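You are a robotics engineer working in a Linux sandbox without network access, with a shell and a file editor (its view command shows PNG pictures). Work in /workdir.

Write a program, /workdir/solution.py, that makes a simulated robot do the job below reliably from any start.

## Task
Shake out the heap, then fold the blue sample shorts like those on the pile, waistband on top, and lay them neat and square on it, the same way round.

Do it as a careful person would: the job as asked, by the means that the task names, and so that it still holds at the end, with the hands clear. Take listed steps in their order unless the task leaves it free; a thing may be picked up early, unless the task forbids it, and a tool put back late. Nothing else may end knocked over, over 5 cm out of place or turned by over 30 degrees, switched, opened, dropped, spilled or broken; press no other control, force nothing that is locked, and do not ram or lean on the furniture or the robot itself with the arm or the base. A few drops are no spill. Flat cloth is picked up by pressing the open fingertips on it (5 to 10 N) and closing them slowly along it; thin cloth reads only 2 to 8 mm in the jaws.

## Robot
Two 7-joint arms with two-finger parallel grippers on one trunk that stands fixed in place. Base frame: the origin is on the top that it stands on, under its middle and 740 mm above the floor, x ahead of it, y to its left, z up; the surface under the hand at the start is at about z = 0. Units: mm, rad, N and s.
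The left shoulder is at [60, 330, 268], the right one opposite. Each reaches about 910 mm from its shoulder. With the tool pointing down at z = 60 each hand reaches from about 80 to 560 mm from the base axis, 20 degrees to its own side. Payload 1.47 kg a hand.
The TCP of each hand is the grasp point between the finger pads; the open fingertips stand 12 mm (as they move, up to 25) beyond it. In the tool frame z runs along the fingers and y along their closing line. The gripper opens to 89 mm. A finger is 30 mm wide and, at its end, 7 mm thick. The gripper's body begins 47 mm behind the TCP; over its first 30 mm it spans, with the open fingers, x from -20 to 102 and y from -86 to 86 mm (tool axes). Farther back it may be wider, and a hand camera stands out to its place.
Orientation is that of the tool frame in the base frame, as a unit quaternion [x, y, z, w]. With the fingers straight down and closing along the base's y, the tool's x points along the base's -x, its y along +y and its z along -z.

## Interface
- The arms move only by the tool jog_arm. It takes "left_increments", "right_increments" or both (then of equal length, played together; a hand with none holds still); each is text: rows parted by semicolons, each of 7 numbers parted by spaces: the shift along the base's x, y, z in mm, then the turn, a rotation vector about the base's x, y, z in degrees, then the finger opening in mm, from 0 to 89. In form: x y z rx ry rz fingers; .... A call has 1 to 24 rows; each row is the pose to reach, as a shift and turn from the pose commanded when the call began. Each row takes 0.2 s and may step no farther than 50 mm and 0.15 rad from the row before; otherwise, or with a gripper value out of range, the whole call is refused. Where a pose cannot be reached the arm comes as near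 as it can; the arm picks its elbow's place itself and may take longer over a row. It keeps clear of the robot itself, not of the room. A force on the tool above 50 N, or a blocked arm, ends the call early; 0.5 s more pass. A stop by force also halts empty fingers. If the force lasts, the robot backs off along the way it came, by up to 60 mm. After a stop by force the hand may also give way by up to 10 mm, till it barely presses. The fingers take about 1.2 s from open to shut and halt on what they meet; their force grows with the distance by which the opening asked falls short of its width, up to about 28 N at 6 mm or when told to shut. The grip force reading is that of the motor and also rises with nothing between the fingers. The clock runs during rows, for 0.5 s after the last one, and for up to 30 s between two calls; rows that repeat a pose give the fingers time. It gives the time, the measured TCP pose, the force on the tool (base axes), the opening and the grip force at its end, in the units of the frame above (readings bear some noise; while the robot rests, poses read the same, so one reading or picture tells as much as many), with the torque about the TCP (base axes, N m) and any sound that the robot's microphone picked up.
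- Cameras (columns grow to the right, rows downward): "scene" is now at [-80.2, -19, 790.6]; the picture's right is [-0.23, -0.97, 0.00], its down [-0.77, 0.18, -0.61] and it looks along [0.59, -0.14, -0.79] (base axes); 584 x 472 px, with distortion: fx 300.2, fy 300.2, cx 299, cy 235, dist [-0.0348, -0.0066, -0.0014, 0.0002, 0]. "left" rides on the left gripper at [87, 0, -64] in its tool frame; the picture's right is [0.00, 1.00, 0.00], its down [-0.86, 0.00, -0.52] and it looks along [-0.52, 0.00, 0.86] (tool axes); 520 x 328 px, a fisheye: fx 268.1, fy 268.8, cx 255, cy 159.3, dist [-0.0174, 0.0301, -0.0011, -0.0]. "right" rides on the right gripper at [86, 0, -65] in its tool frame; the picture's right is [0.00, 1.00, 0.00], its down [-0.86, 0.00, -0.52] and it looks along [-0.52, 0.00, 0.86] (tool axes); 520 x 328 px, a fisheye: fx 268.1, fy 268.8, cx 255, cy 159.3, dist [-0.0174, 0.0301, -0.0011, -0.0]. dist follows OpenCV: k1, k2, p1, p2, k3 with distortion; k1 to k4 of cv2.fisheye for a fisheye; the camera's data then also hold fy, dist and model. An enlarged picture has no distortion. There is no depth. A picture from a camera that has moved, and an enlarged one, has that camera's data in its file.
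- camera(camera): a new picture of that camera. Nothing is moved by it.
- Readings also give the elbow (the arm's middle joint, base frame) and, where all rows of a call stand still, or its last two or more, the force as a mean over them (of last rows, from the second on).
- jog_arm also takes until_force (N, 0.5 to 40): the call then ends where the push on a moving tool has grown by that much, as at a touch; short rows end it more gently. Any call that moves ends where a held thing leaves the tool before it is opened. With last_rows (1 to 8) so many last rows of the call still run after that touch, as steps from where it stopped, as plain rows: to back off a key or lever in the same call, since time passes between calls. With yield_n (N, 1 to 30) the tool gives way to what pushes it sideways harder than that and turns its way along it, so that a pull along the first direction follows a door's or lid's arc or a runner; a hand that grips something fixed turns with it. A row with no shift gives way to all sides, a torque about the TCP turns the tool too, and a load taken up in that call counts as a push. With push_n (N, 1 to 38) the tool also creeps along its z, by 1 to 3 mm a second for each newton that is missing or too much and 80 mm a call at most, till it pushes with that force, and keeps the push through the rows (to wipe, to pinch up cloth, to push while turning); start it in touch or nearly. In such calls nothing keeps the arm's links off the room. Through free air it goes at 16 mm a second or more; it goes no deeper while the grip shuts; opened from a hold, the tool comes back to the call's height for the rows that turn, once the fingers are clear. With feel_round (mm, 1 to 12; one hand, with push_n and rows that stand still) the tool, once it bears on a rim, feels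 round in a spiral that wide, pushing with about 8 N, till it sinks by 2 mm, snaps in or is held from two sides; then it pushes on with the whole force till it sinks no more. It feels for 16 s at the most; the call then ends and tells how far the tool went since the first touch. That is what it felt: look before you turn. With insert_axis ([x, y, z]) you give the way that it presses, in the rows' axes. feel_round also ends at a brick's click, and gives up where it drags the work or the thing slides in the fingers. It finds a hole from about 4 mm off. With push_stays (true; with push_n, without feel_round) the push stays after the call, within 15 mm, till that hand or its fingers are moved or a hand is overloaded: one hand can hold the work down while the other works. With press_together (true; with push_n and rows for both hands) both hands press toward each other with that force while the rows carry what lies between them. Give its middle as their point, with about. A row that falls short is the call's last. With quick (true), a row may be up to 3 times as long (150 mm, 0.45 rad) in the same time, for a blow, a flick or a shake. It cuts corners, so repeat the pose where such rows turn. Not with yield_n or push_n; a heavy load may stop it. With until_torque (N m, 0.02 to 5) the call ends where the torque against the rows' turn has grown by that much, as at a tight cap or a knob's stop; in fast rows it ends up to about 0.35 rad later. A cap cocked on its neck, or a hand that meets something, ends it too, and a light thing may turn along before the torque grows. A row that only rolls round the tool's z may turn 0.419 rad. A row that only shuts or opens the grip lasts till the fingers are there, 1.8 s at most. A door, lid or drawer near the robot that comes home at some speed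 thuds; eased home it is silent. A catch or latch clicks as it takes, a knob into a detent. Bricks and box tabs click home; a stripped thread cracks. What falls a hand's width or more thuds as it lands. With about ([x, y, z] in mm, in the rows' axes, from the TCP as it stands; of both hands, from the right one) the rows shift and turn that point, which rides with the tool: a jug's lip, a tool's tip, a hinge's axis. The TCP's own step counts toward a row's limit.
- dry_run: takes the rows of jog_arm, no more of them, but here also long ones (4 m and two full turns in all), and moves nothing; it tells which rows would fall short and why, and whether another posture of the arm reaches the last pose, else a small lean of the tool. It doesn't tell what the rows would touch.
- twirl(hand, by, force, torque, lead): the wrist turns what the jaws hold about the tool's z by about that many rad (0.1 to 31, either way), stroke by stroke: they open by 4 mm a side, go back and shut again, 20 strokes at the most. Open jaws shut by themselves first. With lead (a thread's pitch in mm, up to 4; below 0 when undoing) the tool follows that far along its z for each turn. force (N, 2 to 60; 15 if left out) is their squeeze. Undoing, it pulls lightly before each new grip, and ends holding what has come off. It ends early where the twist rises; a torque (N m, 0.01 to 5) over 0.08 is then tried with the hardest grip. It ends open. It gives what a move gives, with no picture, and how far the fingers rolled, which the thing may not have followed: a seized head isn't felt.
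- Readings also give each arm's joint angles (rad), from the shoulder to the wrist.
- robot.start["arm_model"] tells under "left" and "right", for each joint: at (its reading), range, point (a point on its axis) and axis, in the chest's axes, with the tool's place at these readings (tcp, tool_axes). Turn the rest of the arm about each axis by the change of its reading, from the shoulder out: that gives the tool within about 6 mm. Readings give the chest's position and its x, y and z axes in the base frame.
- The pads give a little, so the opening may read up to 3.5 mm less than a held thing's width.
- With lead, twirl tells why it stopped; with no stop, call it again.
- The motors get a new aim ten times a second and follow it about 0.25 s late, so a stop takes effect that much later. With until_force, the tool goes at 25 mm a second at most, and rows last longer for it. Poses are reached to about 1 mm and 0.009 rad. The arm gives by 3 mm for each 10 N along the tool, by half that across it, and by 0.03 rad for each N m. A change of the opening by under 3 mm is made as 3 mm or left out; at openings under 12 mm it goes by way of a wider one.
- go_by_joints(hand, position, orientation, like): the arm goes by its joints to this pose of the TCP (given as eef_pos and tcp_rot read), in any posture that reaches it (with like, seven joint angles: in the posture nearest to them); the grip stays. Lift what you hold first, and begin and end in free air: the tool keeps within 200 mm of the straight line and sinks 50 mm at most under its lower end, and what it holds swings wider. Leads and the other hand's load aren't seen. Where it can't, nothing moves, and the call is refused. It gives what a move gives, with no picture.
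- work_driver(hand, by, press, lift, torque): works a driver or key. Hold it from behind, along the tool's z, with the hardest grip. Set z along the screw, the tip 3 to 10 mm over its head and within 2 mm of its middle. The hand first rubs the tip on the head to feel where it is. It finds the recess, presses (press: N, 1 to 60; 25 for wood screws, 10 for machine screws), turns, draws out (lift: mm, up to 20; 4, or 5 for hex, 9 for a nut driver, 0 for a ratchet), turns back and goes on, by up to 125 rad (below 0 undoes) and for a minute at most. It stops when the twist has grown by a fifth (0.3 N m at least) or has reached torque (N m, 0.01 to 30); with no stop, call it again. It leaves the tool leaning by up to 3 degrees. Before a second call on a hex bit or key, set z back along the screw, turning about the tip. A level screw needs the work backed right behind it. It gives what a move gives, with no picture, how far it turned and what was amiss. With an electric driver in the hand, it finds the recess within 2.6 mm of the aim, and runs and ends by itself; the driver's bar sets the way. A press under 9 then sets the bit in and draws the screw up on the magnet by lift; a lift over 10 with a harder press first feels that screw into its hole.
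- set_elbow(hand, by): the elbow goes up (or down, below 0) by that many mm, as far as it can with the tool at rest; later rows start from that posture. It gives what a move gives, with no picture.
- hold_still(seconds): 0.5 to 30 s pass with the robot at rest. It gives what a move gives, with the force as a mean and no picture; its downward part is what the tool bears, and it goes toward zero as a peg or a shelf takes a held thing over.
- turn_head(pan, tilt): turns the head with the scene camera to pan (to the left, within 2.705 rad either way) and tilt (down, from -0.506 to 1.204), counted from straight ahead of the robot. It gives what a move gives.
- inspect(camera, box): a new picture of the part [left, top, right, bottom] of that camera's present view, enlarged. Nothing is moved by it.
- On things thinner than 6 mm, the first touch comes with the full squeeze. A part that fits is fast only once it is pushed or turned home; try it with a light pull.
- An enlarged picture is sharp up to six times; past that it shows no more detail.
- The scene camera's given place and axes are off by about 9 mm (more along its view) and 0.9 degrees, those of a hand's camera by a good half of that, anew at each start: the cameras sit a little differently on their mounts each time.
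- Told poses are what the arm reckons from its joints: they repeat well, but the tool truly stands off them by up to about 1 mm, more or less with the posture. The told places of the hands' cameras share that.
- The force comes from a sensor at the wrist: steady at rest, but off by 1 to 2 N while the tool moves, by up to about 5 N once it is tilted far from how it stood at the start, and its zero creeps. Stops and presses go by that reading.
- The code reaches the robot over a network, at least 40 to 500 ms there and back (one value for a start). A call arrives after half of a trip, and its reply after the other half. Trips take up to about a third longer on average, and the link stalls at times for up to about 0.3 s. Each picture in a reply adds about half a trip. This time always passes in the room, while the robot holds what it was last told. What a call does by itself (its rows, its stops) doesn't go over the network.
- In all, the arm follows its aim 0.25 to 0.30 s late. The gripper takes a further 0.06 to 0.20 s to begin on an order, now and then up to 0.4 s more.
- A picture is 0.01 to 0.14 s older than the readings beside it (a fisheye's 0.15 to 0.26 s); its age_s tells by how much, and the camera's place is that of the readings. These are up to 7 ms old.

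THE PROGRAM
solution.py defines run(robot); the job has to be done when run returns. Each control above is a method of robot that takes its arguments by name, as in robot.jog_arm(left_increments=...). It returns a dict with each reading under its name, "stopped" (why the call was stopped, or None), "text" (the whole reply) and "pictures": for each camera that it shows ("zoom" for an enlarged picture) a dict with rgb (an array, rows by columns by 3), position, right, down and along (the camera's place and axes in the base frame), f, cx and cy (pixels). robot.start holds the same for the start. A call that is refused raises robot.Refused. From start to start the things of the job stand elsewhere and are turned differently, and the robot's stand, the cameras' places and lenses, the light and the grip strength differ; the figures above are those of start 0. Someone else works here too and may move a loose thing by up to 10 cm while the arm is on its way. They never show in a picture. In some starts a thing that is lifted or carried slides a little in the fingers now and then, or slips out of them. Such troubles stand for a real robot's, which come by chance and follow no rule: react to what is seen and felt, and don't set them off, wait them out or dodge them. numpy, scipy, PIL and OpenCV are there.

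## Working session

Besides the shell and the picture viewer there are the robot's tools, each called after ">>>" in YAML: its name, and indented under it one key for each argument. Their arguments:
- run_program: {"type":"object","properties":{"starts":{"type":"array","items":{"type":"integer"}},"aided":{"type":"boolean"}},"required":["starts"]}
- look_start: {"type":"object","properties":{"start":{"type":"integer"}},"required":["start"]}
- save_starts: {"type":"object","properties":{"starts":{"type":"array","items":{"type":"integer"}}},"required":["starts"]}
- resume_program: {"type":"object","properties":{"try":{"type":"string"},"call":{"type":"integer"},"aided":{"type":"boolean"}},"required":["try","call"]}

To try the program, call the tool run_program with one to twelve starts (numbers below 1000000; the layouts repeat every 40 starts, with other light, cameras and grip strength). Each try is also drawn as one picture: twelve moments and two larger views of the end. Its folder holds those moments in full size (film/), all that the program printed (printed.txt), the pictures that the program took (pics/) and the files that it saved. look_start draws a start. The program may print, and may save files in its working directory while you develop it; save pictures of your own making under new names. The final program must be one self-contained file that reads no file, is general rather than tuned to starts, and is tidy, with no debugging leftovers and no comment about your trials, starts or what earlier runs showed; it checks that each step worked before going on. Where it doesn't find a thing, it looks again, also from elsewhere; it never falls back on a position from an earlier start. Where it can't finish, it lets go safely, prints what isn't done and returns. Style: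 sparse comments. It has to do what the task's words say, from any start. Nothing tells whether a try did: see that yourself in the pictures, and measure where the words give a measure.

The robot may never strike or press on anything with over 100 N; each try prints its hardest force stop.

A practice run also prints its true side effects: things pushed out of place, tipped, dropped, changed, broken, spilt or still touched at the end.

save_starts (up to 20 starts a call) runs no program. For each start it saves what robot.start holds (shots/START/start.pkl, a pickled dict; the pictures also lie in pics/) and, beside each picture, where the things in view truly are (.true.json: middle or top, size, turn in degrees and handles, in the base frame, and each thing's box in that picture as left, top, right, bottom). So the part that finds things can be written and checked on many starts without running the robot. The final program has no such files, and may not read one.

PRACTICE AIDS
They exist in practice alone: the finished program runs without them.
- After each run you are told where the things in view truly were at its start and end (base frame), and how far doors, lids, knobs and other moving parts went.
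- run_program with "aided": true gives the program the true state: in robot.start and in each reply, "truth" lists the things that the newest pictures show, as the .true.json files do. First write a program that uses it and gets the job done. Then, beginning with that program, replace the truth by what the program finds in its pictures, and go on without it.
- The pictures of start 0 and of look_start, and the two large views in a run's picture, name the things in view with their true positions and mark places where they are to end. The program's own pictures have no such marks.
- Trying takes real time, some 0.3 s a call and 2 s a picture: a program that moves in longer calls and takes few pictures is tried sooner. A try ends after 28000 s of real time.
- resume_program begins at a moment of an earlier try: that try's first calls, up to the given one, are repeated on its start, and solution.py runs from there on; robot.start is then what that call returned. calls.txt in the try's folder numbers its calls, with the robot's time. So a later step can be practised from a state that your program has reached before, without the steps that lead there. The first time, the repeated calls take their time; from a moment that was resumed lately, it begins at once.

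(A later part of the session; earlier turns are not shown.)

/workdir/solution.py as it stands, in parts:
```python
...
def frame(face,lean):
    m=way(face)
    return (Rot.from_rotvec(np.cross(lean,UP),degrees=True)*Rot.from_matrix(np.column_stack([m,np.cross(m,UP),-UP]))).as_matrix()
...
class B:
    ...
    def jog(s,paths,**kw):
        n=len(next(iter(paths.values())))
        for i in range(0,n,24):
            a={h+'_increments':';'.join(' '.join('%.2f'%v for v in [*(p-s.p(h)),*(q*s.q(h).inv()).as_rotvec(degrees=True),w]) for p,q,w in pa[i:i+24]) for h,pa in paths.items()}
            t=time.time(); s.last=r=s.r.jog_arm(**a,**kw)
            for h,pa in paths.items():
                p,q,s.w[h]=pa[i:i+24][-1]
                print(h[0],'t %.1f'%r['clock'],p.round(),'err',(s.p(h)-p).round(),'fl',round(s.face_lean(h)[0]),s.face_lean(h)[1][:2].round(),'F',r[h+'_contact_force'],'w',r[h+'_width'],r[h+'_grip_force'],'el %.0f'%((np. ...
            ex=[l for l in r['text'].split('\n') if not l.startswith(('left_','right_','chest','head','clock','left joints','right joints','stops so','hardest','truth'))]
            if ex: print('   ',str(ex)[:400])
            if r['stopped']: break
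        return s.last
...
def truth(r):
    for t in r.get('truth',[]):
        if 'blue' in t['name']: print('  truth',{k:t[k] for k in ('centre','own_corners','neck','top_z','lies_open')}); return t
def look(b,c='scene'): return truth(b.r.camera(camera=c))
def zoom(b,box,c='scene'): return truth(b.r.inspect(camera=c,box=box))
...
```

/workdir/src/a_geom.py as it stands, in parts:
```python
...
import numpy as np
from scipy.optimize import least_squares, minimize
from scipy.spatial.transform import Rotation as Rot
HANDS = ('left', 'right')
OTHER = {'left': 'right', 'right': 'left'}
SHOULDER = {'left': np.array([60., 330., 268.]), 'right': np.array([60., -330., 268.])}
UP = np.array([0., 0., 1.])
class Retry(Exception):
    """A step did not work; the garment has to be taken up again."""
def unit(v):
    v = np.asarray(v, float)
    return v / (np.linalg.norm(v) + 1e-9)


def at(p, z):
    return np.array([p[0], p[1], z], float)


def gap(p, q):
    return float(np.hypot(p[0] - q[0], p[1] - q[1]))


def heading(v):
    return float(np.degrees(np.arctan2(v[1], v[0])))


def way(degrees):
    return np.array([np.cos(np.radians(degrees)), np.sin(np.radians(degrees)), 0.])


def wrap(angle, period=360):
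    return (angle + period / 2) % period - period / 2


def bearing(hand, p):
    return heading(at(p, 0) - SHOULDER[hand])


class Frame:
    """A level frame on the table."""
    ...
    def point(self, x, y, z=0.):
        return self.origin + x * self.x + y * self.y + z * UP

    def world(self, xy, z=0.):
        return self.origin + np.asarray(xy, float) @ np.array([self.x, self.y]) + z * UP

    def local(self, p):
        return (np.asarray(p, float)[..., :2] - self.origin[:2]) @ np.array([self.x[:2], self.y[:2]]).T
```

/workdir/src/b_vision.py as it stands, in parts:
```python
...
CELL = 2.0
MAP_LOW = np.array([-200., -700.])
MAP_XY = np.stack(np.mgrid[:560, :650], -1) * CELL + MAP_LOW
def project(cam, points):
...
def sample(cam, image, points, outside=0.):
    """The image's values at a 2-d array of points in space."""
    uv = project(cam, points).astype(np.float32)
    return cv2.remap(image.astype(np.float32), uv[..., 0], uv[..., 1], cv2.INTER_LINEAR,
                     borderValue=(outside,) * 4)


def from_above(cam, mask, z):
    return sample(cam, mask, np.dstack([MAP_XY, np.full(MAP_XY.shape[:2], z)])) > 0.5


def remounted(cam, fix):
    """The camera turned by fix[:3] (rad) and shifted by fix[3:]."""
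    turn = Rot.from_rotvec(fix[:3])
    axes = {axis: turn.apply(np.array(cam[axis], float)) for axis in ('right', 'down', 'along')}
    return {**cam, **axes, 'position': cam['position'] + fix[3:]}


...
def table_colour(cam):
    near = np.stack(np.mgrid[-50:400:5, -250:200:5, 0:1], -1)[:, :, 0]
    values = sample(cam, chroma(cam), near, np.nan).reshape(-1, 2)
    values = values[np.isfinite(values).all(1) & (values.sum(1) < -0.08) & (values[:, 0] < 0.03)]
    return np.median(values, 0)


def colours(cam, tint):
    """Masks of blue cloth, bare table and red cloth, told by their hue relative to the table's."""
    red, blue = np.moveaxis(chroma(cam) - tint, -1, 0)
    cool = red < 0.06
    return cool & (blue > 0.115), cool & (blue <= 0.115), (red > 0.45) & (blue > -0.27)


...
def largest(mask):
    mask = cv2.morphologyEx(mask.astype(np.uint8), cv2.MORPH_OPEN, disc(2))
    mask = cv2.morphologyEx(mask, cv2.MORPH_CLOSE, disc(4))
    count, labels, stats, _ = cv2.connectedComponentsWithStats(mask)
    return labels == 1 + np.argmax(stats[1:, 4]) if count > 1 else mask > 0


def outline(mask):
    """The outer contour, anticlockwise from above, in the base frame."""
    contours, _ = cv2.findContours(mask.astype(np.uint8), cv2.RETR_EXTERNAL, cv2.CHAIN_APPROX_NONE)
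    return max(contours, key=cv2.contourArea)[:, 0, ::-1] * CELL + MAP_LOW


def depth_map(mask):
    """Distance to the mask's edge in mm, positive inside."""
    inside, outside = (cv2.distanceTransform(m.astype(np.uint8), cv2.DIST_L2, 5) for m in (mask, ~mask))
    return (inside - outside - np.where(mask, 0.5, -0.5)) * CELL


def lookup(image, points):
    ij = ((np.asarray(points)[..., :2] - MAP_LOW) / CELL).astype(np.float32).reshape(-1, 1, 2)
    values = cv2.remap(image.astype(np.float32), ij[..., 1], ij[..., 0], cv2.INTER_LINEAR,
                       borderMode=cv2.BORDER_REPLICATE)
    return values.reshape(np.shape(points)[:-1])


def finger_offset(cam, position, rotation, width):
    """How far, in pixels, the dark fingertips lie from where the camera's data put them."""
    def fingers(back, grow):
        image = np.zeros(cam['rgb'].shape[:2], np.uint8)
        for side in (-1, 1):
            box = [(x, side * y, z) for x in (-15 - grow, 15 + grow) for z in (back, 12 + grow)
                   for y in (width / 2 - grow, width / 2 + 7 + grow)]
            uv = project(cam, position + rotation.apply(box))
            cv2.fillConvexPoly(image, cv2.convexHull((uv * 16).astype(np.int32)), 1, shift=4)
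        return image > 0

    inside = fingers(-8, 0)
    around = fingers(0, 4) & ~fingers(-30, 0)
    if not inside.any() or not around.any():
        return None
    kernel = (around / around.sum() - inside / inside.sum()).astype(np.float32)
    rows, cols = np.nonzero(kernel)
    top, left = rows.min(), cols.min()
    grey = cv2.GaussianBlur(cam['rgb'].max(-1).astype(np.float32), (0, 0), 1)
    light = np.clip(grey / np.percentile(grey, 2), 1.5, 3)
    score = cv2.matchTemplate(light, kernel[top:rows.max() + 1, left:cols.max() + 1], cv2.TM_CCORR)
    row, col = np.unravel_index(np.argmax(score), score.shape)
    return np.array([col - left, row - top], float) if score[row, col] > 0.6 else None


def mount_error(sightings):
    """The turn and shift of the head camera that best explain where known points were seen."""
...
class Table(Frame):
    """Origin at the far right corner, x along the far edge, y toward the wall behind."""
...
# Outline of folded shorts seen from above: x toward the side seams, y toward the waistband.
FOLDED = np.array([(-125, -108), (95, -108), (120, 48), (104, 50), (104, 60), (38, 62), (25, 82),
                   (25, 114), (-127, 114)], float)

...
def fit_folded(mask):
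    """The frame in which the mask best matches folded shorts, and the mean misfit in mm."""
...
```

View /workdir/tmp/a.jpg

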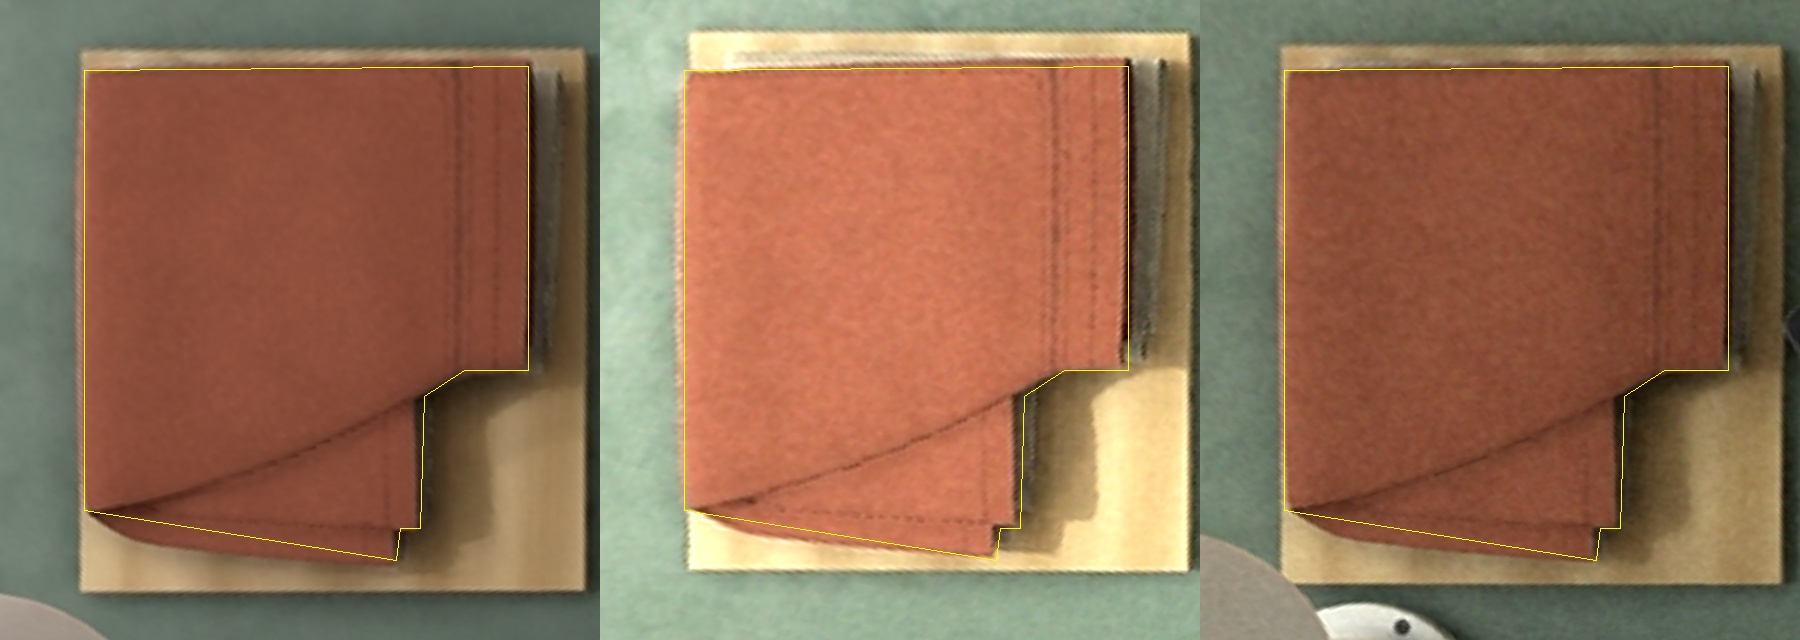

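```bash
cd /workdir; cat > src/c_motion.py <<'E'


# ---------------------------------------------------------------- moving

UPPER_ARM, FOREARM, TOOL, WRIST_OFFSET = 297.7, 351.2, 247., 76.
WRIST_RANGE = (215., 615.)
WALL_CLEARANCE = 120.
PARKED = {'left': np.array([450., 420., 380.]), 'right': np.array([640., -440., 380.])}
OPEN = 89


def tool_rotation(face, lean):
    """Fingers down with the hand camera toward face, then tipped by the level vector lean (degrees)."""
    upright = Rot.from_matrix(np.column_stack([way(face), way(face - 90), -UP]))
    return Rot.from_rotvec(np.cross(lean, UP), degrees=True) * upright


def arm_shape(hand, p, leans):
    """Shoulder-to-wrist distance and place of the raised elbow, for each lean."""
    def units(v):
        return v / (np.linalg.norm(v, axis=-1, keepdims=True) + 1e-9)

    tilt = np.radians(np.linalg.norm(leans, axis=-1, keepdims=True))
    pointing = np.sin(tilt) * units(leans) - np.cos(tilt) * UP
    flange = p - TOOL * pointing - SHOULDER[hand]
    wrist = flange - WRIST_OFFSET * units(np.cross(pointing, np.cross(UP, flange)))
    length = np.linalg.norm(wrist, axis=-1, keepdims=True)
    bend = np.clip((UPPER_ARM ** 2 + length ** 2 - FOREARM ** 2) / (2 * UPPER_ARM * length), -1, 1)
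    rise = np.arcsin(wrist[..., 2:] / length) + np.arccos(bend)
    elbow = np.cos(rise) * units(wrist * [1, 1, 0]) + np.sin(rise) * UP
    return length[..., 0], SHOULDER[hand] + UPPER_ARM * elbow


class Arms:
    """Both hands, moved through waypoints (position, face, lean, opening); None keeps a value."""

    def __init__(self, robot):
        self.robot, self.last, self.table = robot, robot.start, None
        self.opening = {hand: OPEN for hand in HANDS}

    def position(self, hand):
        return np.array(self.last[hand + '_eef_pos'], float)

    def rotation(self, hand):
        return Rot.from_quat(self.last[hand + '_tcp_rot'])

    def force(self, hand):
        return np.array(self.last[hand + '_contact_force'], float)

    def width(self, hand):
        return self.last[hand + '_width']

    def stance(self, hand):
        x, _, z = self.rotation(hand).as_matrix().T
        lean = unit(at(z, 0)) * np.degrees(np.arccos(np.clip(-z[2], -1, 1)))
        return heading(Rot.from_rotvec(np.cross(UP, lean), degrees=True).apply(x)), lean

    def fit_lean(self, hand, p, lean=0., along=None):
        """The lean nearest to the wished one that keeps p in reach and the elbow off the wall."""
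        extra = np.arange(-60, 96, 1.5)
        leans = lean + extra[:, None] * way(bearing(hand, p) if along is None else along)
        length, elbow = arm_shape(hand, p, leans)
        excess = np.abs(length - np.clip(length, *WRIST_RANGE))
        if self.table:
            excess += np.maximum(0, self.table.local(elbow)[:, 1] - self.table.wall + WALL_CLEARANCE)
        return leans[np.argmin(excess + 0.01 * np.abs(extra))]

    def jog(self, paths, **options):
        """Plays rows (position, rotation, opening); False if the arms did not get through them."""
        for first in range(0, len(next(iter(paths.values()))), 24):
            rows = {}
            for hand, path in paths.items():
                origin, back = self.position(hand), self.rotation(hand).inv()
                part = path[first:first + 24]
                rows[hand + '_increments'] = ';'.join(
                    ' '.join(f'{v:.2f}' for v in (*(p - origin), *(q * back).as_rotvec(degrees=True), w))
                    for p, q, w in part)
                self.opening[hand] = part[-1][2]
            self.last = self.robot.jog_arm(**rows, **options)
            if self.last['stopped'] or 'out of reach' in self.last['text']:
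                return False
        return True

    def move(self, routes, step=45, hold=0, **options):
        """Moves the hands together, each through its list of waypoints, by step mm a row."""
        quick = step > 48
        now = {h: (self.position(h), *self.stance(h), self.opening[h]) for h in routes}
        paths = {h: [(now[h][0], self.rotation(h), now[h][3])] for h in routes}
        for leg in zip(*routes.values()):
            goal = {}
            for h, waypoint in zip(routes, leg):
                p, face, lean, w = (old if new is None else new for old, new in zip(now[h], waypoint))
                out = bearing(h, now[h][0])
                now[h] = (now[h][0], out + wrap(now[h][1] - out), *now[h][2:])
                out += wrap(bearing(h, p) - out)
                goal[h] = (np.array(p, float), out + wrap(face - out), self.fit_lean(h, p, lean), w)
            count = 1 + int(max(np.linalg.norm(goal[h][0] - now[h][0]) for h in routes) / step - 0.01)
            for t in np.arange(1, count + 1) / count:
                steps = {}
                for h in routes:
                    p, face, lean = (a + (b - a) * t for a, b in zip(now[h][:3], goal[h][:3]))
                    turned = tool_rotation(face, self.fit_lean(h, p, lean))
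                    steps[h] = p - paths[h][-1][0], (turned * paths[h][-1][1].inv()).as_rotvec()
                parts = 1 + int(max(np.linalg.norm(turn) for _, turn in steps.values()) / (0.4 if quick else 0.135))
                for h, (shift, turn) in steps.items():
                    p, q, _ = paths[h][-1]
                    paths[h] += [(p + shift * u, Rot.from_rotvec(turn * u) * q, goal[h][3])
                                 for u in np.arange(1, parts + 1) / parts]
            now = goal
        if quick:
            options['quick'] = True
        return self.jog({h: path[1:] + path[-1:] * hold for h, path in paths.items()}, **options)

    def set_opening(self, hands, opening):
        self.jog({h: [(self.position(h), self.rotation(h), opening)] for h in hands})

    def unwind(self, hand, p):
        """Goes by the joints to an upright pose with the elbow on top and the wrist mid-range."""
        out = bearing(hand, p)
        swing = np.radians(out) * (1 if hand == 'right' else -1)
        self.last = self.robot.go_by_joints(
            hand=hand, position=[float(v) for v in p], like=[swing, 0, 0, 1.7, 0, 1.2, 0],
            orientation=[float(v) for v in tool_rotation(out, np.zeros(3)).as_quat()])

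    def park(self, hands=HANDS):
        self.move({h: [(at(self.position(h), max(190, self.position(h)[2])), None, None, None),
                       (PARKED[h], bearing(h, PARKED[h]), 0, OPEN)] for h in hands}, step=120, hold=1)
E
cat > tmp/t3.py <<'E'
exec(open('src/a_geom.py').read()+open('src/b_vision.py').read()+open('src/c_motion.py').read())
class R: start=None
a=Arms(R)
for K,wall in (((810,-158),790),((844,-118),796)):
  a.table=Frame(K,135); a.table.wall=wall
  for z in (20,130,470):
    print('right z',z)
    for x in range(750,150,-100): print(x,[int(a.fit_lean('right',np.array([x,y,z]))@way(bearing('right',(x,y)))) for y in range(200,-500,-100)])
for z in (20,250,470,620):
    print('left z',z)
    for x in range(750,150,-100): print(x,[(int(a.fit_lean('left',np.array([x,y,z]))@way(bearing('left',(x,y)))) if arm_shape('left',np.array([x,y,z]),a.fit_lean('left',np.array([x,y,z]))[None])[0]<616 else None) for y in range(200,-500,-100)])
E
python3 tmp/t3.py
```

```text
right z 20
750 [57, 36, 19, 9, 2, 0, 1]
650 [28, 10, 0, 0, 0, 0, 0]
550 [7, 0, 0, 0, 0, 0, 0]
450 [0, 0, 0, 0, 0, 0, 0]
350 [0, 0, 0, 0, 0, 0, 0]
250 [0, 0, 0, 0, -15, -22, -20]
right z 130
750 [64, 34, 19, 10, 5, 3, 3]
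650 [28, 12, 0, 0, 0, 0, 0]
550 [10, 0, 0, 0, 0, 0, 0]
450 [0, 0, 0, 0, 0, 0, 0]
350 [0, 0, 0, 0, -10, -15, -12]
250 [0, 0, 0, -15, -30, -36, -30]
right z 470
750 [85, 61, 48, 40, 36, 33, 34]
650 [55, 40, 31, 24, 19, 16, 16]
550 [39, 27, 16, 9, 3, 0, 0]
450 [28, 15, 3, 0, 0, 0, 0]
350 [19, 4, 0, -1, -11, -16, -13]
250 [12, 0, 0, -16, -33, 31, -33]
right z 20
750 [57, 36, 19, 9, 2, 0, 1]
650 [28, 10, 0, 0, 0, 0, 0]
550 [7, 0, 0, 0, 0, 0, 0]
450 [0, 0, 0, 0, 0, 0, 0]
350 [0, 0, 0, 0, 0, -4, -9]
250 [0, 0, 0, 0, -18, -27, -33]
right z 130
750 [64, 34, 19, 10, 5, 3, 3]
650 [28, 12, 0, 0, 0, 0, 0]
550 [10, 0, 0, 0, 0, 0, 0]
450 [0, 0, 0, 0, 0, -6, -7]
350 [0, 0, 0, -9, -21, -28, -31]
250 [0, 0, -6, -25, -38, -46, -51]
right z 470
750 [85, 61, 48, 40, 36, 33, 34]
650 [55, 40, 31, 24, 19, 16, 16]
550 [39, 27, 16, 9, 3, 0, 0]
450 [28, 15, 3, 0, -2, -9, -10]
350 [19, 4, 0, -10, -22, -31, -33]
250 [12, 0, -9, -27, -46, 31, 34]
left z 20
750 [2, 9, 19, 36, None, None, None]
650 [0, 0, 0, 10, 28, None, None]
550 [0, 0, 0, 0, 7, 30, None]
450 [0, 0, 0, 0, 0, 13, 43]
350 [0, 0, 0, 0, 0, 1, 25]
250 [-15, 0, 0, 0, 0, 0, 16]
left z 250
750 [11, 18, 25, 39, 64, None, None]
650 [0, 0, 7, 18, 33, 58, None]
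550 [0, 0, 0, 1, 16, 34, None]
450 [0, 0, 0, 0, 3, 21, 43]
350 [0, 0, 0, 0, 0, 10, 31]
250 [0, 0, 0, 0, 0, 3, 24]
left z 470
750 [36, 40, 48, 61, None, None, None]
650 [19, 24, 31, 40, 55, None, None]
550 [3, 9, 16, 27, 39, 57, None]
450 [0, 0, 3, 15, 28, 43, 67]
350 [0, 0, 0, 4, 19, 34, 54]
250 [0, 0, 0, 0, 12, 28, 46]
left z 620
750 [58, 64, 75, None, None, None, None]
650 [43, 48, 54, 64, 87, None, None]
550 [31, 34, 42, 50, 63, 92, None]
450 [21, 25, 31, 40, 50, 67, None]
350 [10, 16, 24, 33, 43, 57, 82]
250 [1, 9, 18, 27, 37, 51, 70]
```

```bash
cd /workdir; python3 - <<'E'
s=open('src/a_geom.py').read()
s=s.replace("from scipy.optimize","from scipy.ndimage import map_coordinates\nfrom scipy.optimize")
open('src/a_geom.py','w').write(s)
s=open('src/b_vision.py').read()
i=s.index('def lookup'); j=s.index('def finger_offset')
s=s[:i]+'''def lookup(image, points, cell=CELL):
    ij = (np.asarray(points)[..., :2] - MAP_LOW) / cell
    return map_coordinates(image, ij.reshape(-1, 2).T, float, order=1, mode='nearest').reshape(ij.shape[:-1])


'''+s[j:]
s=s.replace("""FOLDED = np.array([(-125, -108), (95, -108), (120, 48), (104, 50), (104, 60), (38, 62), (25, 82),
                   (25, 114), (-127, 114)], float)""","""FOLDED = np.array([(-124, -109), (97, -109), (113, -82), (124, 46), (108, 48), (108, 57), (41, 59),
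                   (28, 81), (28, 113), (-127, 113)], float)""")
s+='''

def corner_toward(mask, direction):
    """The mask's farthest point in a direction, and the way into the cloth from there."""
    edge = outline(mask)
    reach = edge @ direction[:2]
    tip = edge[np.argmax(reach)]
    tip = edge[(reach > reach.max() - 3) & (np.linalg.norm(edge - tip, axis=1) < 15)].mean(0)
    return at(tip, 0), inward(mask, tip)


def inward(mask, tip):
    cloth = MAP_XY[mask]
    return unit(at(cloth[np.linalg.norm(cloth - tip[:2], axis=1) < 45].mean(0) - tip[:2], 0))


class Eye:
    """The head camera, held in one pose and corrected by where it sees the robot's own fingers."""

    def __init__(self, robot):
        self.robot, self.fix, self.sightings = robot, np.zeros(6), []
        robot.turn_head(pan=-0.3, tilt=0.98)
        self.told = robot.camera(camera='scene')['pictures']['scene']
        self.tint = table_colour(self.told)

    def whole(self):
        return remounted(self.robot.camera(camera='scene')['pictures']['scene'], self.fix)

    def close_up(self, points):
        uv = project(remounted(self.told, self.fix), points)
        size = np.array(self.told['rgb'].shape[1::-1]) - 1
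        low, high = np.clip(uv.min(0), 0, size - 40), np.clip(uv.max(0), 40, size)
        reply = self.robot.inspect(camera='scene', box=[int(v) for v in (*low, *high)])
        log_truth(reply)  # DEV
        return remounted(reply['pictures']['zoom'], self.fix)

    def sight_fingers(self, position, rotation, width):
        across, down = self.told['right'], self.told['down']
        cam = self.close_up([position - 110 * across - 90 * down, position + 110 * across + 90 * down])
        offset = finger_offset(cam, position, rotation, width)
        if offset is not None:
            tips = position + rotation.apply([0, 0, 6])
            self.sightings.append((cam, tips, project(cam, tips) + offset))

    def calibrate(self):
        self.fix = mount_error(self.sightings)
'''
open('src/b_vision.py','w').write(s)
E
cat > src/d_room.py <<'E'


# ---------------------------------------------------------------- choosing places

class Room:
    """Where on the table there is space, and how hard each hand has to lean to get there."""
    STEP = 40

    def __init__(self, arms, bare):
        self.arms, self.efforts = arms, {}
        xy = arms.table.local(MAP_XY)
        top = (xy > 0).all(-1) & (xy[..., 1] < arms.table.wall)
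        for centre, radius in ((SHOULDER['left'], 85), (SHOULDER['right'], 85), (np.array([30, 0]), 85)):
            top &= np.linalg.norm(MAP_XY - centre[:2], axis=-1) > radius
        self.top, self.bare = depth_map(top), depth_map(top & bare)

    def effort(self, hand, z, points):
        if (hand, z) not in self.efforts:
            stride = int(self.STEP / CELL)
            grid = MAP_XY[::stride, ::stride]
            self.efforts[hand, z] = np.array([[self.arms.strain(hand, at(p, z)) for p in row] for row in grid])
        return lookup(self.efforts[hand, z], points, self.STEP)

    def cost(self, origins, yaw, cloth=(), picks=(), holds=()):
        def spots(xy):
            return origins + Frame((0, 0), yaw).world(xy[:2])[:2]

        total = np.zeros(origins.shape[:-1])
        for xy in cloth:
            total += np.maximum(0, 10 - lookup(self.top, spots(xy))) ** 2 / 100
            total += np.clip(10 - lookup(self.bare, spots(xy)), 0, 60) / 6
        for hand, *xy in picks:
            total += np.maximum(0, 45 - lookup(self.bare, spots(xy))) ** 2 / 10
            total += self.effort(hand, 20, spots(xy)) ** 2 / 10
        for hand, *xy, z in holds:
            total += self.effort(hand, z, spots(xy)) ** 2 / 150
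        return total

    def arrange(self, options):
        """Picks among (tag, yaw, surcharge, needs) the cheapest, and its frame.

        needs lists, in that frame, points of lying cloth, (hand, x, y) to be pinched afterwards
        and (hand, x, y, z) that the hands pass through."""
        origins = np.stack(np.mgrid[130:800:15, -500:300:15], -1).astype(float)
        best = (np.inf,)
        for tag, yaw, surcharge, needs in options:
            total = self.cost(origins, yaw, **needs) + surcharge
            if total.min() < best[0]:
                best = total.min(), tag, Frame(origins.reshape(-1, 2)[np.argmin(total)], yaw)
        log('arrange', round(best[0]), best[1], best[2].origin, best[2].yaw)  # DEV
        return best[1:]
E
python3 - <<'E'
s=open('/workdir/src/c_motion.py').read()
i=s.index('    def fit_lean'); j=s.index('    def jog')
s=s[:i]+'''    def leans(self, hand, p, lean=0., along=None):
        """Leans round the wished one, and by how many mm each overstretches the arm or nears the wall."""
        leans = lean + EXTRA_LEANS[:, None] * way(bearing(hand, p) if along is None else along)
        length, elbow = arm_shape(hand, p, leans)
        excess = np.abs(length - np.clip(length, *WRIST_RANGE))
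        if self.table:
            excess += np.maximum(0, self.table.local(elbow)[:, 1] - self.table.wall + WALL_CLEARANCE)
        return leans, excess

    def fit_lean(self, hand, p, lean=0., along=None):
        leans, excess = self.leans(hand, p, lean, along)
        return leans[np.argmin(excess + 0.01 * np.abs(EXTRA_LEANS))]

    def strain(self, hand, p):
        """The lean in degrees that a place needs, with a surcharge next to the robot's own parts."""
        crowding = sum(max(0, room - gap(p, part)) for part, room in
                       ((SHOULDER[hand], 200), (SHOULDER[OTHER[hand]], 260), ((0, 0), 170)))
        return crowding + np.min(5 * self.leans(hand, p)[1] + np.abs(EXTRA_LEANS))

'''+s[j:]
s=s.replace("WALL_CLEARANCE = 120.\n","WALL_CLEARANCE = 120.\nEXTRA_LEANS = np.arange(-60, 96, 1.5)\n")
s=s.replace("""            self.last = self.robot.jog_arm(**rows, **options)
""","""            self.last = self.robot.jog_arm(**rows, **options)
            log_jog(self, {h: path[first:first + 24][-1] for h, path in paths.items()})  # DEV
""")
s+='''
    def nearest_face(self, hand, face):
        now = self.stance(hand)[0]
        out = bearing(hand, self.position(hand))
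        face = now + wrap(face - now, 180)
        return face if abs(wrap(face - out)) < 150 else face + 180

    def pinch(self, spots, opening=55, floor=0.):
        """Presses each hand's fingertips on its spot (position, heading of the ridge) and closes them."""
        routes = {}
        for hand, (p, ridge) in spots.items():
            face = bearing(hand, p) + wrap(ridge - bearing(hand, p), 180)
            lean = self.fit_lean(hand, at(p, floor + 34), along=face)
            routes[hand] = [(at(p, floor + z), face, lean, opening) for z in (150, 70, 34)]
        self.move({hand: route[:2] for hand, route in routes.items()}, step=120, hold=1)
        if not self.move({hand: route[2:] for hand, route in routes.items()}, step=20):
            raise Retry('a hand did not get to the cloth')
        widths = [opening] * 4 + list(np.linspace(opening, 0, 7)[1:]) + [0, 0]
        self.jog({h: [(self.position(h), self.rotation(h), w) for w in widths] for h in spots}, push_n=7)
        self.check_hold(spots)

    def check_hold(self, hands):
        if any(self.width(hand) < 0.6 for hand in hands):
            raise Retry('the cloth is not in the fingers')

    def carry(self, routes, **options):
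        done = self.move(routes, **options)
        self.check_hold(routes)
        return done

    def shake(self, hands, across):
        swings = [(-45, -80), (45, 0), (-45, -80), (45, 0), (0, -80), (0, 0), (0, 0), (0, 0)]
        self.jog({h: [(self.position(h) + x * across + z * UP, self.rotation(h), 0) for x, z in swings]
                  for h in hands}, quick=True)
        self.check_hold(hands)

    def stretch(self, span):
        """Draws the hands apart to the span, or till the cloth is taut; returns the span left."""
        line = self.position('left') - self.position('right')
        extra = (span - np.linalg.norm(line)) / 2 * unit(line)
        self.carry({h: [(self.position(h) + side * extra, None, None, 0)] for h, side in SIDES},
                   step=10, until_force=5)
        return gap(self.position('left'), self.position('right'))

    def let_go(self, hands):
        self.set_opening(hands, 50)
        self.park(hands)
'''
open('/workdir/src/c_motion.py','w').write(s)
s=open('/workdir/src/a_geom.py').read()
s=s.replace("OTHER =","SIDES = (('left', 1), ('right', -1))\nOTHER =")
open('/workdir/src/a_geom.py','w').write(s)
E
cat > src/dev.py <<'E'


import time as _time
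np.set_printoptions(precision=0, suppress=True, linewidth=250)
_T0 = _time.time()
_N = [0]
_TRUTH = [None]
def log(*a):
    with open('log.txt', 'a') as f: print(*a, file=f)
def log_truth(r):
    for t in r.get('truth', []):
        if 'blue' in t['name']:
            _TRUTH[0] = t
            log('   truth', 'open', t.get('lies_open'), 'top', t.get('top_z'), 'corners', np.array(t['own_corners']).astype(int).tolist(), 'neck', t.get('neck'))
def log_jog(a, goals):
    r = a.last
    for h, (p, q, w) in goals.items():
        f, l = a.stance(h)
        log(h[0], 't%.1f' % r['clock'], p, 'err', a.position(h) - p, 'face', round(f), l[:2], 'F', a.force(h), 'w', a.width(h), 'g', r[h + '_grip_force'],
            'q', ' '.join('%.1f' % v for v in r[h + '_joint angles']), 'el%d' % (a.table.local(r[h + '_elbow'])[1] - a.table.wall) if a.table else '', '%ds' % (_time.time() - _T0))
    ex = [l for l in r['text'].split('\n') if not l.startswith(('left_', 'right_', 'chest', 'head', 'clock', 'left joints', 'right joints', 'stops so', 'hardest', 'truth'))]
    if ex: log('   ', str(ex)[:300])
def snap(cam, name, mask=None, marks=(), lines=(), z=5, centre=(430, -100), half=400):
    res = 1.0
    xy = np.stack(np.mgrid[half:-half:-res, half:-half:-res], -1) + centre
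    im = sample(cam, cam['rgb'], np.dstack([xy, np.full(xy.shape[:2], z)]))[..., ::-1]
    im = np.clip(im * 150 / max(60, np.percentile(im[im > 0], 80)), 0, 255).astype(np.uint8).copy()
    px = lambda p: (int((centre[1] + half - p[1]) / res), int((centre[0] + half - p[0]) / res))
    if mask is not None and mask.any():
        for p in outline(mask)[::3]: cv2.circle(im, px(p), 0, (255, 255, 255))
    for p in marks: cv2.circle(im, px(p), 5, (0, 255, 255), 2)
    for l in lines: cv2.polylines(im, [np.array([px(p) for p in l])], True, (0, 255, 0), 1)
    t = _TRUTH[0]
    if t:
        for i, p in enumerate(t['own_corners']): cv2.circle(im, px(p), 4, (0, 0, 255) if i < 2 else (255, 0, 255), -1)
        name_ = '%s open %.2f top %d' % (name, t['lies_open'], t['top_z'])
    else: name_ = name
    cv2.putText(im, name_, (5, 50), 0, 0.9, (0, 255, 255), 2)
    _N[0] += 1
    cv2.imwrite('v%02d_%s.jpg' % (_N[0], name), im)
    import pickle
    pickle.dump({**cam, 'rgb': cv2.imencode('.png', cam['rgb'])[1], 'truth': t}, open('v%02d_%s.pkl' % (_N[0], name), 'wb'))
E
cat > src/e_job.py <<'E'


# ---------------------------------------------------------------- the job

INSET = 22          # how far inside a corner the fingers close
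LOW = 32            # height of the hands when they put cloth down


class Job:
    def __init__(self, robot):
        self.robot, self.arms = robot, Arms(robot)

    def get_ready(self):
        arms = self.arms
        arms.unwind('left', (450, 300, 300))
        start, rotation = arms.position('right'), arms.rotation('right')
        clear = np.array([600., -400., 330.])
        arms.jog({'right': [(start + (clear - start) * t, rotation, OPEN) for t in (1 / 3, 2 / 3, 1, 1)]}, quick=True)
        arms.unwind('right', clear)
        self.eye = Eye(self.robot)
        for spots in (((560, 20, 190), (560, -330, 190)), ((430, 250, 170), (430, -150, 220)), PARKED.values()):
            arms.move({h: [(p, bearing(h, p), 0, OPEN)] for h, p in zip(HANDS, spots)}, step=120, hold=2)
            for hand in HANDS:
                self.eye.sight_fingers(arms.position(hand), arms.rotation(hand), arms.width(hand))
        self.eye.calibrate()
        log('fix', np.degrees(self.eye.fix[:3]) * 10, self.eye.fix[3:], len(self.eye.sightings))  # DEV
        self.survey()

    def survey(self):
        cam = self.eye.whole()
        blue, green, red = colours(cam, self.eye.tint)
        bare = largest(from_above(cam, green | blue, 0))
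        self.arms.table = self.arms.table or Table(bare)
        self.room = Room(self.arms, bare)
        self.pile, misfit = fit_folded(largest(from_above(cam, red, 34)))
        log('table', self.arms.table.origin, self.arms.table.yaw, self.arms.table.wall, 'pile', self.pile.origin, self.pile.yaw, misfit)  # DEV

    def look(self, z=5):
        """The blue cloth seen from above, taken as lying at height z."""
        table = self.arms.table
        spots = [table.point(x, y) for x in (-40, 560) for y in (-40, 480)] + [(130, -300, 0), (130, 200, 0)]
        self.cam = self.eye.close_up(np.array(spots))
        blue = from_above(self.cam, colours(self.cam, self.eye.tint)[0], z)
        mask = largest(blue & (self.room.top > -60))
        if mask.sum() * CELL ** 2 < 8000:
            raise Retry('the shorts are not in view')
        return mask

    def trail(self, hand):
        """Shakes the cloth out from one hand and lays it down; returns the way it was drawn."""
        arms = self.arms
        needs = dict(cloth=[(x, y) for x in (0, 150, 300) for y in (-70, 70)],
                     picks=[(OTHER[hand], x, 0) for x in (30, 150)],
                     holds=[(hand, 0, 0, 600), (hand, 390, 0, 130)])
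        own_side = 90 if hand == 'left' else -90
        _, place = self.room.arrange([(None, own_side + turn, abs(turn) / 5, needs) for turn in range(-50, 51, 10)])
        face = bearing(hand, place.origin)
        arms.carry({hand: [(at(arms.position(hand), 250), None, None, 0), (place.point(0, 0, 600), face, 0, 0)]}, step=90)
        arms.shake([hand], place.y)
        arms.carry({hand: [(place.point(20, 0, 500), None, None, 0), (place.point(390, 0, 130), None, 0, 0)]}, step=60)
        return place

    def take_tip(self, hand, place):
        mask = self.look(8)
        tip, way_in = corner_toward(mask, -place.x)
        snap(self.cam, 'tip', mask, [tip, tip + INSET * way_in])  # DEV
        self.arms.pinch({hand: (tip + INSET * way_in, heading(way_in))})

    def shake_out(self):
        """Takes the cloth by its lowest point twice over, which leaves a hem in each hand."""
        arms = self.arms
        mask = self.look(45)
        middle = MAP_XY.reshape(-1, 2)[np.argmax(depth_map(mask))]
        snap(self.cam, 'heap', mask, [middle], z=45)  # DEV
        face = bearing('right', middle)
        arms.move({'right': [(at(middle, 190), face, 0, 50), (at(middle, 55), face, 0, 50)]}, step=100, hold=1)
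        arms.set_opening(['right'], 0)
        if arms.width('right') < 1:
            arms.pinch({'right': (middle, face)})
        place = self.trail('right')
        arms.carry({'right': [(place.point(430, 0, 60), None, None, 0)]})
        arms.let_go(['right'])
        self.take_tip('left', place)
        self.take_tip('right', self.trail('left'))

    def hang(self, place, sign, length, span, full_span):
        """Lifts the cloth with both hands above where its lower edge is to land, taut and shaken."""
        arms = self.arms
        routes = {}
        for hand, side in SIDES:
            p = arms.position(hand)
            routes[hand] = [(at(p, p[2] + 120), None, None, 0),
                            (place.point(-sign * length, side * span / 2, length + 110), arms.nearest_face(hand, place.yaw), 0, 0)]
        arms.carry(routes, step=80, hold=1)
        span = arms.stretch(full_span) - 6
        arms.carry({h: [(place.point(-sign * length, side * span / 2, length + 110), None, None, 0)] for h, side in SIDES})
        arms.shake(HANDS, place.x)
        return span

    def lay(self, place, sign, length, span, last_span):
        """Draws the hanging cloth onto the table; the hands end on the frame's y axis."""
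        arms = self.arms
        routes = {}
        for hand, side in SIDES:
            face = arms.nearest_face(hand, place.yaw)
            routes[hand] = [(place.point(-sign * (length + 25), side * span / 2, length + 30), face, 0, 0),
                            (place.point(-sign * length / 2, side * span / 2, length / 2), face, 0, 0),
                            (place.point(0, side * last_span / 2, LOW), face + 35 * side * sign, 0, 0)]
        arms.carry(routes, step=55)

    def lay_by_hems(self):
        length = 350
        options = []
        for sign in (1, -1):
            needs = dict(cloth=[(-sign * x, y) for x in (80, 220) for y in (-150, 0, 150)],
                         picks=[(h, -sign * x, 130 * side) for h, side in SIDES for x in (290, 350)],
                         holds=[(h, x, y * side, z) for h, side in SIDES
                                for x, y, z in ((-sign * length, 230, 460), (0, 170, 20))])
            options += [(sign, yaw, (yaw / 20) ** 2, needs) for yaw in range(-50, 51, 10)]
        sign, place = self.room.arrange(options)
        span = min(420, gap(self.arms.position('left'), self.arms.position('right')))
        span = self.hang(place, sign, length, span, 465)
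        self.lay(place, sign, length, span, min(span, 340))
        self.arms.let_go(HANDS)
        return place, sign


def run(robot):
    job = Job(robot)
    job.get_ready()
    job.shake_out()
    place, sign = job.lay_by_hems()
    mask = job.look()
    tips = [corner_toward(mask, unit(-sign * place.x + 0.7 * side * place.y))[0] for h, side in SIDES]
    snap(job.cam, 'hems', mask, tips)
E
cat > build.sh <<'E'
#!/bin/bash
# usage: build.sh [extra files...]  (dev build)
cd /workdir; cat src/a_geom.py src/dev.py src/b_vision.py src/c_motion.py src/d_room.py src/e_job.py "$@" > solution.py; python3 -m py_compile solution.py
E
chmod +x build.sh; ./build.sh
cat > tmp/off.py <<'E'
import sys,glob,json,os,pickle
src=''.join(open('/workdir/src/'+f).read() for f in ('a_geom.py','dev.py','b_vision.py','c_motion.py','d_room.py','e_job.py'))
exec(src)
def log(*a): print(*a)
def load(p):
    c={k:(np.array(v) if isinstance(v,list) else v) for k,v in json.load(open(p[:-4]+'.json')).items()}; c['rgb']=cv2.imread(p)[:,:,::-1]; return c
def loadv(p):
    c=pickle.load(open(p,'rb')); c['rgb']=cv2.imdecode(c['rgb'],1); return c
def calib(s,use=(0,1,3,4,5)):
    fs=sorted(glob.glob(f'/workdir/runs/012_start{s}/pics/*zoom.png')); lg=json.load(open(f'/workdir/runs/012_start{s}/log.json')); S=[]
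    for i,(f,(h,p,q,w)) in enumerate(zip(fs,lg)):
        if i not in use: continue
        c=load(f); p=np.array(p); R=Rot.from_quat(q); o=finger_offset(c,p,R,w)
        if o is not None: S.append((c,p+R.apply([0,0,6]),project(c,p+R.apply([0,0,6]))+o))
    return mount_error(S)
def fake(s):
    class R: start=None
    j=Job(R); sc=remounted(load(sorted(glob.glob(f'/workdir/runs/012_start{s}/pics/*scene.png'))[-1]),calib(s))
    class E:
        tint=table_colour(sc)
        whole=staticmethod(lambda:sc)
    j.eye=E; j.survey(); j.sc=sc; return j
E
cat > tmp/t4.py <<'E'
exec(open('tmp/off.py').read())
import time
class Stop(Exception): pass
for s in (0,1,22,39,13):
    t=time.time(); j=fake(s)
    ar=j.room.arrange
    def arr(o): ar(o); raise Stop
    j.room.arrange=arr
    for f in (lambda:j.trail('right'),lambda:j.trail('left'),j.lay_by_hems):
        try: f()
        except Stop: pass
    print(time.time()-t)
E
python3 tmp/t4.py
```

```text
table [ 811. -159.    0.] 135.0 790.5453813665604 pile [237. 114.   0.] 151.6507783947933 1.364232748679258
arrange 2 None [400. -65.   0.] -90.0
arrange 14 None [ 355. -155.    0.] 60.0
arrange 1 1 [ 685. -125.    0.] 20.0
1.3106753826141357
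table [ 842. -123.    0.] 134.5 795.8900512754403 pile [232. 149.   0.] 148.878788363012 1.6836415546356327
arrange 4 None [430. -95.   0.] -90.0
arrange 12 None [ 355. -110.    0.] 60.0
arrange 2 1 [745. -80.   0.] 10.0
1.2368137836456299
table [ 560. -388.    0.] 90.0 760.0 pile [314. 146.   0.] 103.5623455718337 1.8542857508091093
arrange 2 None [340. -35.   0.] -90.0
arrange 22 None [ 280. -155.    0.] 40.0
arrange 24 1 [595. -80.   0.] 20.0
1.243091106414795
table [ 809. -157.    0.] 135.0 789.1311678041873 pile [301.  83.   0.] 129.94114475352893 1.5030781268527715
arrange 3 None [430. -95.   0.] -90.0
arrange 19 None [ 400. -200.    0.] 60.0
arrange 3 1 [ 655. -110.    0.] 30.0
1.2253141403198242
table [ 560. -388.    0.] 90.0 760.0 pile [322. 272.   0.] 71.56617515321781 2.3393651211746116
arrange 1 None [310. -20.   0.] -90.0
arrange 10 None [ 355. -185.    0.] 90.0
arrange 6 1 [580.  40.   0.] 20.0
1.2123560905456543
```

>>> run_program:
  starts: [0,1,22,13,39,3]
  aided: true

```text
start 0: the program ran to its end; ended at 81 s after 43 calls; force stops 0; side effects: none; picture: runs/013_start0/film.png
truly, at the start (base frame, mm): blue sample shorts middle [486.0, -188.0, 32.0], its own corners (two of the hem, then the upper outer ends) [[429.0, -188.0, 1.0], [538.0, -258.0, 2.0], [548.0, -199.0, 2.0], [459.0, -96.0, 1.0]], the middle of its top edge [565.0, -115.0, 4.0], 23% lying open; folded shorts middle [239.0, 113.0, 30.0], turned 153.0 degrees; folded shorts middle [242.0, 105.0, 14.0], turned 151.0 degrees; sample board middle [241.0, 107.0, 3.0], turned 152.0 degrees; graded nest leaflet middle [541.0, -827.0, 120.0], turned 135.0 degrees
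truly, at the end (base frame, mm): blue sample shorts middle [643.0, -88.0, -12.0], its own corners (two of the hem, then the upper outer ends) [[747.0, -308.0, -86.0], [688.0, 32.0, -43.0], [613.0, 55.0, -75.0], [487.0, -109.0, 4.0]], the middle of its top edge [583.0, 16.0, 2.0], 38% lying open

start 1: the program ran to its end; ended at 77 s after 43 calls; force stops 0; side effects: none; picture: runs/013_start1/film.png
truly, at the start (base frame, mm): blue sample shorts middle [524.0, -144.0, 28.0], its own corners (two of the hem, then the upper outer ends) [[550.0, -163.0, 1.0], [476.0, -102.0, 1.0], [492.0, -101.0, 15.0], [528.0, -96.0, 1.0]], the middle of its top edge [455.0, -100.0, 41.0], 24% lying open; folded shorts middle [234.0, 145.0, 30.0], turned 150.0 degrees; folded shorts middle [236.0, 137.0, 14.0], turned 148.0 degrees; sample board middle [236.0, 139.0, 3.0], turned 149.0 degrees; graded nest leaflet middle [578.0, -790.0, 120.0], turned 135.0 degrees
truly, at the end (base frame, mm): blue sample shorts middle [681.0, -111.0, 0.0], its own corners (two of the hem, then the upper outer ends) [[667.0, 139.0, -69.0], [528.0, -311.0, 19.0], [805.0, -258.0, -47.0], [599.0, -131.0, 7.0]], the middle of its top edge [706.0, -223.0, 5.0], 51% lying open

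start 22: the program crashed; ended at 91 s after 43 calls; force stops 0; side effects: sample on the floor; picture: runs/013_start22/film.png
truly, at the start (base frame, mm): blue sample shorts middle [325.0, -163.0, 32.0], its own corners (two of the hem, then the upper outer ends) [[365.0, -204.0, 1.0], [337.0, -77.0, 2.0], [288.0, -112.0, 2.0], [278.0, -248.0, 1.0]], the middle of its top edge [217.0, -160.0, 4.0], 23% lying open; folded shorts middle [316.0, 148.0, 30.0], turned 105.0 degrees; folded shorts middle [312.0, 140.0, 14.0], turned 102.0 degrees; sample board middle [313.0, 142.0, 3.0], turned 104.0 degrees
truly, at the end (base frame, mm): blue sample shorts middle [607.0, 66.0, -725.0], its own corners (two of the hem, then the upper outer ends) [[776.0, -129.0, -737.0], [717.0, -39.0, -738.0], [499.0, 213.0, -738.0], [494.0, 55.0, -737.0]], the middle of its top edge [468.0, 121.0, -739.0], 47% lying open
Traceback (most recent call last):
  File "solution.py", line 694, in run
    mask = job.look()
  File "solution.py", line 607, in look
    raise Retry('the shorts are not in view')
<run_path>.Retry: the shorts are not in view

start 13: the program crashed; ended at 37 s after 25 calls; force stops 0; side effects: sample on the floor; picture: runs/013_start13/film.png
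truly, at the start (base frame, mm): blue sample shorts middle [319.0, -173.0, 28.0], its own corners (two of the hem, then the upper outer ends) [[323.0, -205.0, 1.0], [315.0, -109.0, 1.0], [326.0, -119.0, 15.0], [355.0, -142.0, 1.0]], the middle of its top edge [301.0, -93.0, 41.0], 24% lying open; folded shorts middle [325.0, 274.0, 30.0], turned 73.0 degrees; folded shorts middle [318.0, 270.0, 14.0], turned 70.0 degrees; sample board middle [319.0, 271.0, 3.0], turned 71.0 degrees
truly, at the end (base frame, mm): blue sample shorts middle [312.0, -482.0, -720.0], its own corners (two of the hem, then the upper outer ends) [[457.0, -691.0, -735.0], [304.0, -597.0, -729.0], [193.0, -398.0, -737.0], [423.0, -376.0, -735.0]], the middle of its top edge [281.0, -362.0, -738.0], 48% lying open; folded shorts middle [325.0, 274.0, 30.0], turned 73.0 degrees; folded shorts middle [318.0, 270.0, 14.0], turned 70.0 degrees; sample board middle [319.0, 271.0, 3.0], turned 71.0 degrees
Traceback (most recent call last):
  File "solution.py", line 692, in run
    job.shake_out()
    ~~~~~~~~~~~~~^^
  File "solution.py", line 644, in shake_out
    self.take_tip('left', place)
    ~~~~~~~~~~~~~^^^^^^^^^^^^^^^
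  File "solution.py", line 625, in take_tip
    mask = self.look(8)
  File "solution.py", line 607, in look
    raise Retry('the shorts are not in view')
<run_path>.Retry: the shorts are not in view

start 39: the program ran to its end; ended at 85 s after 43 calls; force stops 0; side effects: none; picture: runs/013_start39/film.png
truly, at the start (base frame, mm): blue sample shorts middle [484.0, -177.0, 28.0], its own corners (two of the hem, then the upper outer ends) [[458.0, -157.0, 1.0], [532.0, -219.0, 1.0], [517.0, -219.0, 15.0], [480.0, -225.0, 1.0]], the middle of its top edge [553.0, -220.0, 41.0], 24% lying open; folded shorts middle [301.0, 83.0, 30.0], turned 131.0 degrees; folded shorts middle [301.0, 75.0, 14.0], turned 129.0 degrees; sample board middle [301.0, 77.0, 3.0], turned 130.0 degrees; graded nest leaflet middle [543.0, -826.0, 120.0], turned 135.0 degrees
truly, at the end (base frame, mm): blue sample shorts middle [624.0, -175.0, -4.0], its own corners (two of the hem, then the upper outer ends) [[766.0, -280.0, -128.0], [568.0, 41.0, 5.0], [409.0, -197.0, 9.0], [620.0, -379.0, -29.0]], the middle of its top edge [527.0, -296.0, 2.0], 58% lying open

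start 3: the program crashed; ended at 46 s after 25 calls; force stops 0; side effects: sample on the floor; picture: runs/013_start3/film.png
truly, at the start (base frame, mm): blue sample shorts middle [311.0, -177.0, 32.0], its own corners (two of the hem, then the upper outer ends) [[271.0, -136.0, 1.0], [299.0, -263.0, 2.0], [348.0, -228.0, 2.0], [358.0, -92.0, 1.0]], the middle of its top edge [419.0, -180.0, 4.0], 23% lying open; folded shorts middle [306.0, 154.0, 30.0], turned 82.0 degrees; folded shorts middle [299.0, 148.0, 14.0], turned 80.0 degrees; sample board middle [301.0, 149.0, 3.0], turned 81.0 degrees
truly, at the end (base frame, mm): blue sample shorts middle [266.0, -456.0, -717.0], its own corners (two of the hem, then the upper outer ends) [[219.0, -606.0, -726.0], [281.0, -531.0, -724.0], [310.0, -516.0, -716.0], [332.0, -542.0, -726.0]], the middle of its top edge [388.0, -414.0, -732.0], 23% lying open
Traceback (most recent call last):
  File "solution.py", line 692, in run
    job.shake_out()
    ~~~~~~~~~~~~~^^
  File "solution.py", line 644, in shake_out
    self.take_tip('left', place)
    ~~~~~~~~~~~~~^^^^^^^^^^^^^^^
  File "solution.py", line 625, in take_tip
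    mask = self.look(8)
  File "solution.py", line 607, in look
    raise Retry('the shorts are not in view')
<run_path>.Retry: the shorts are not in view
```

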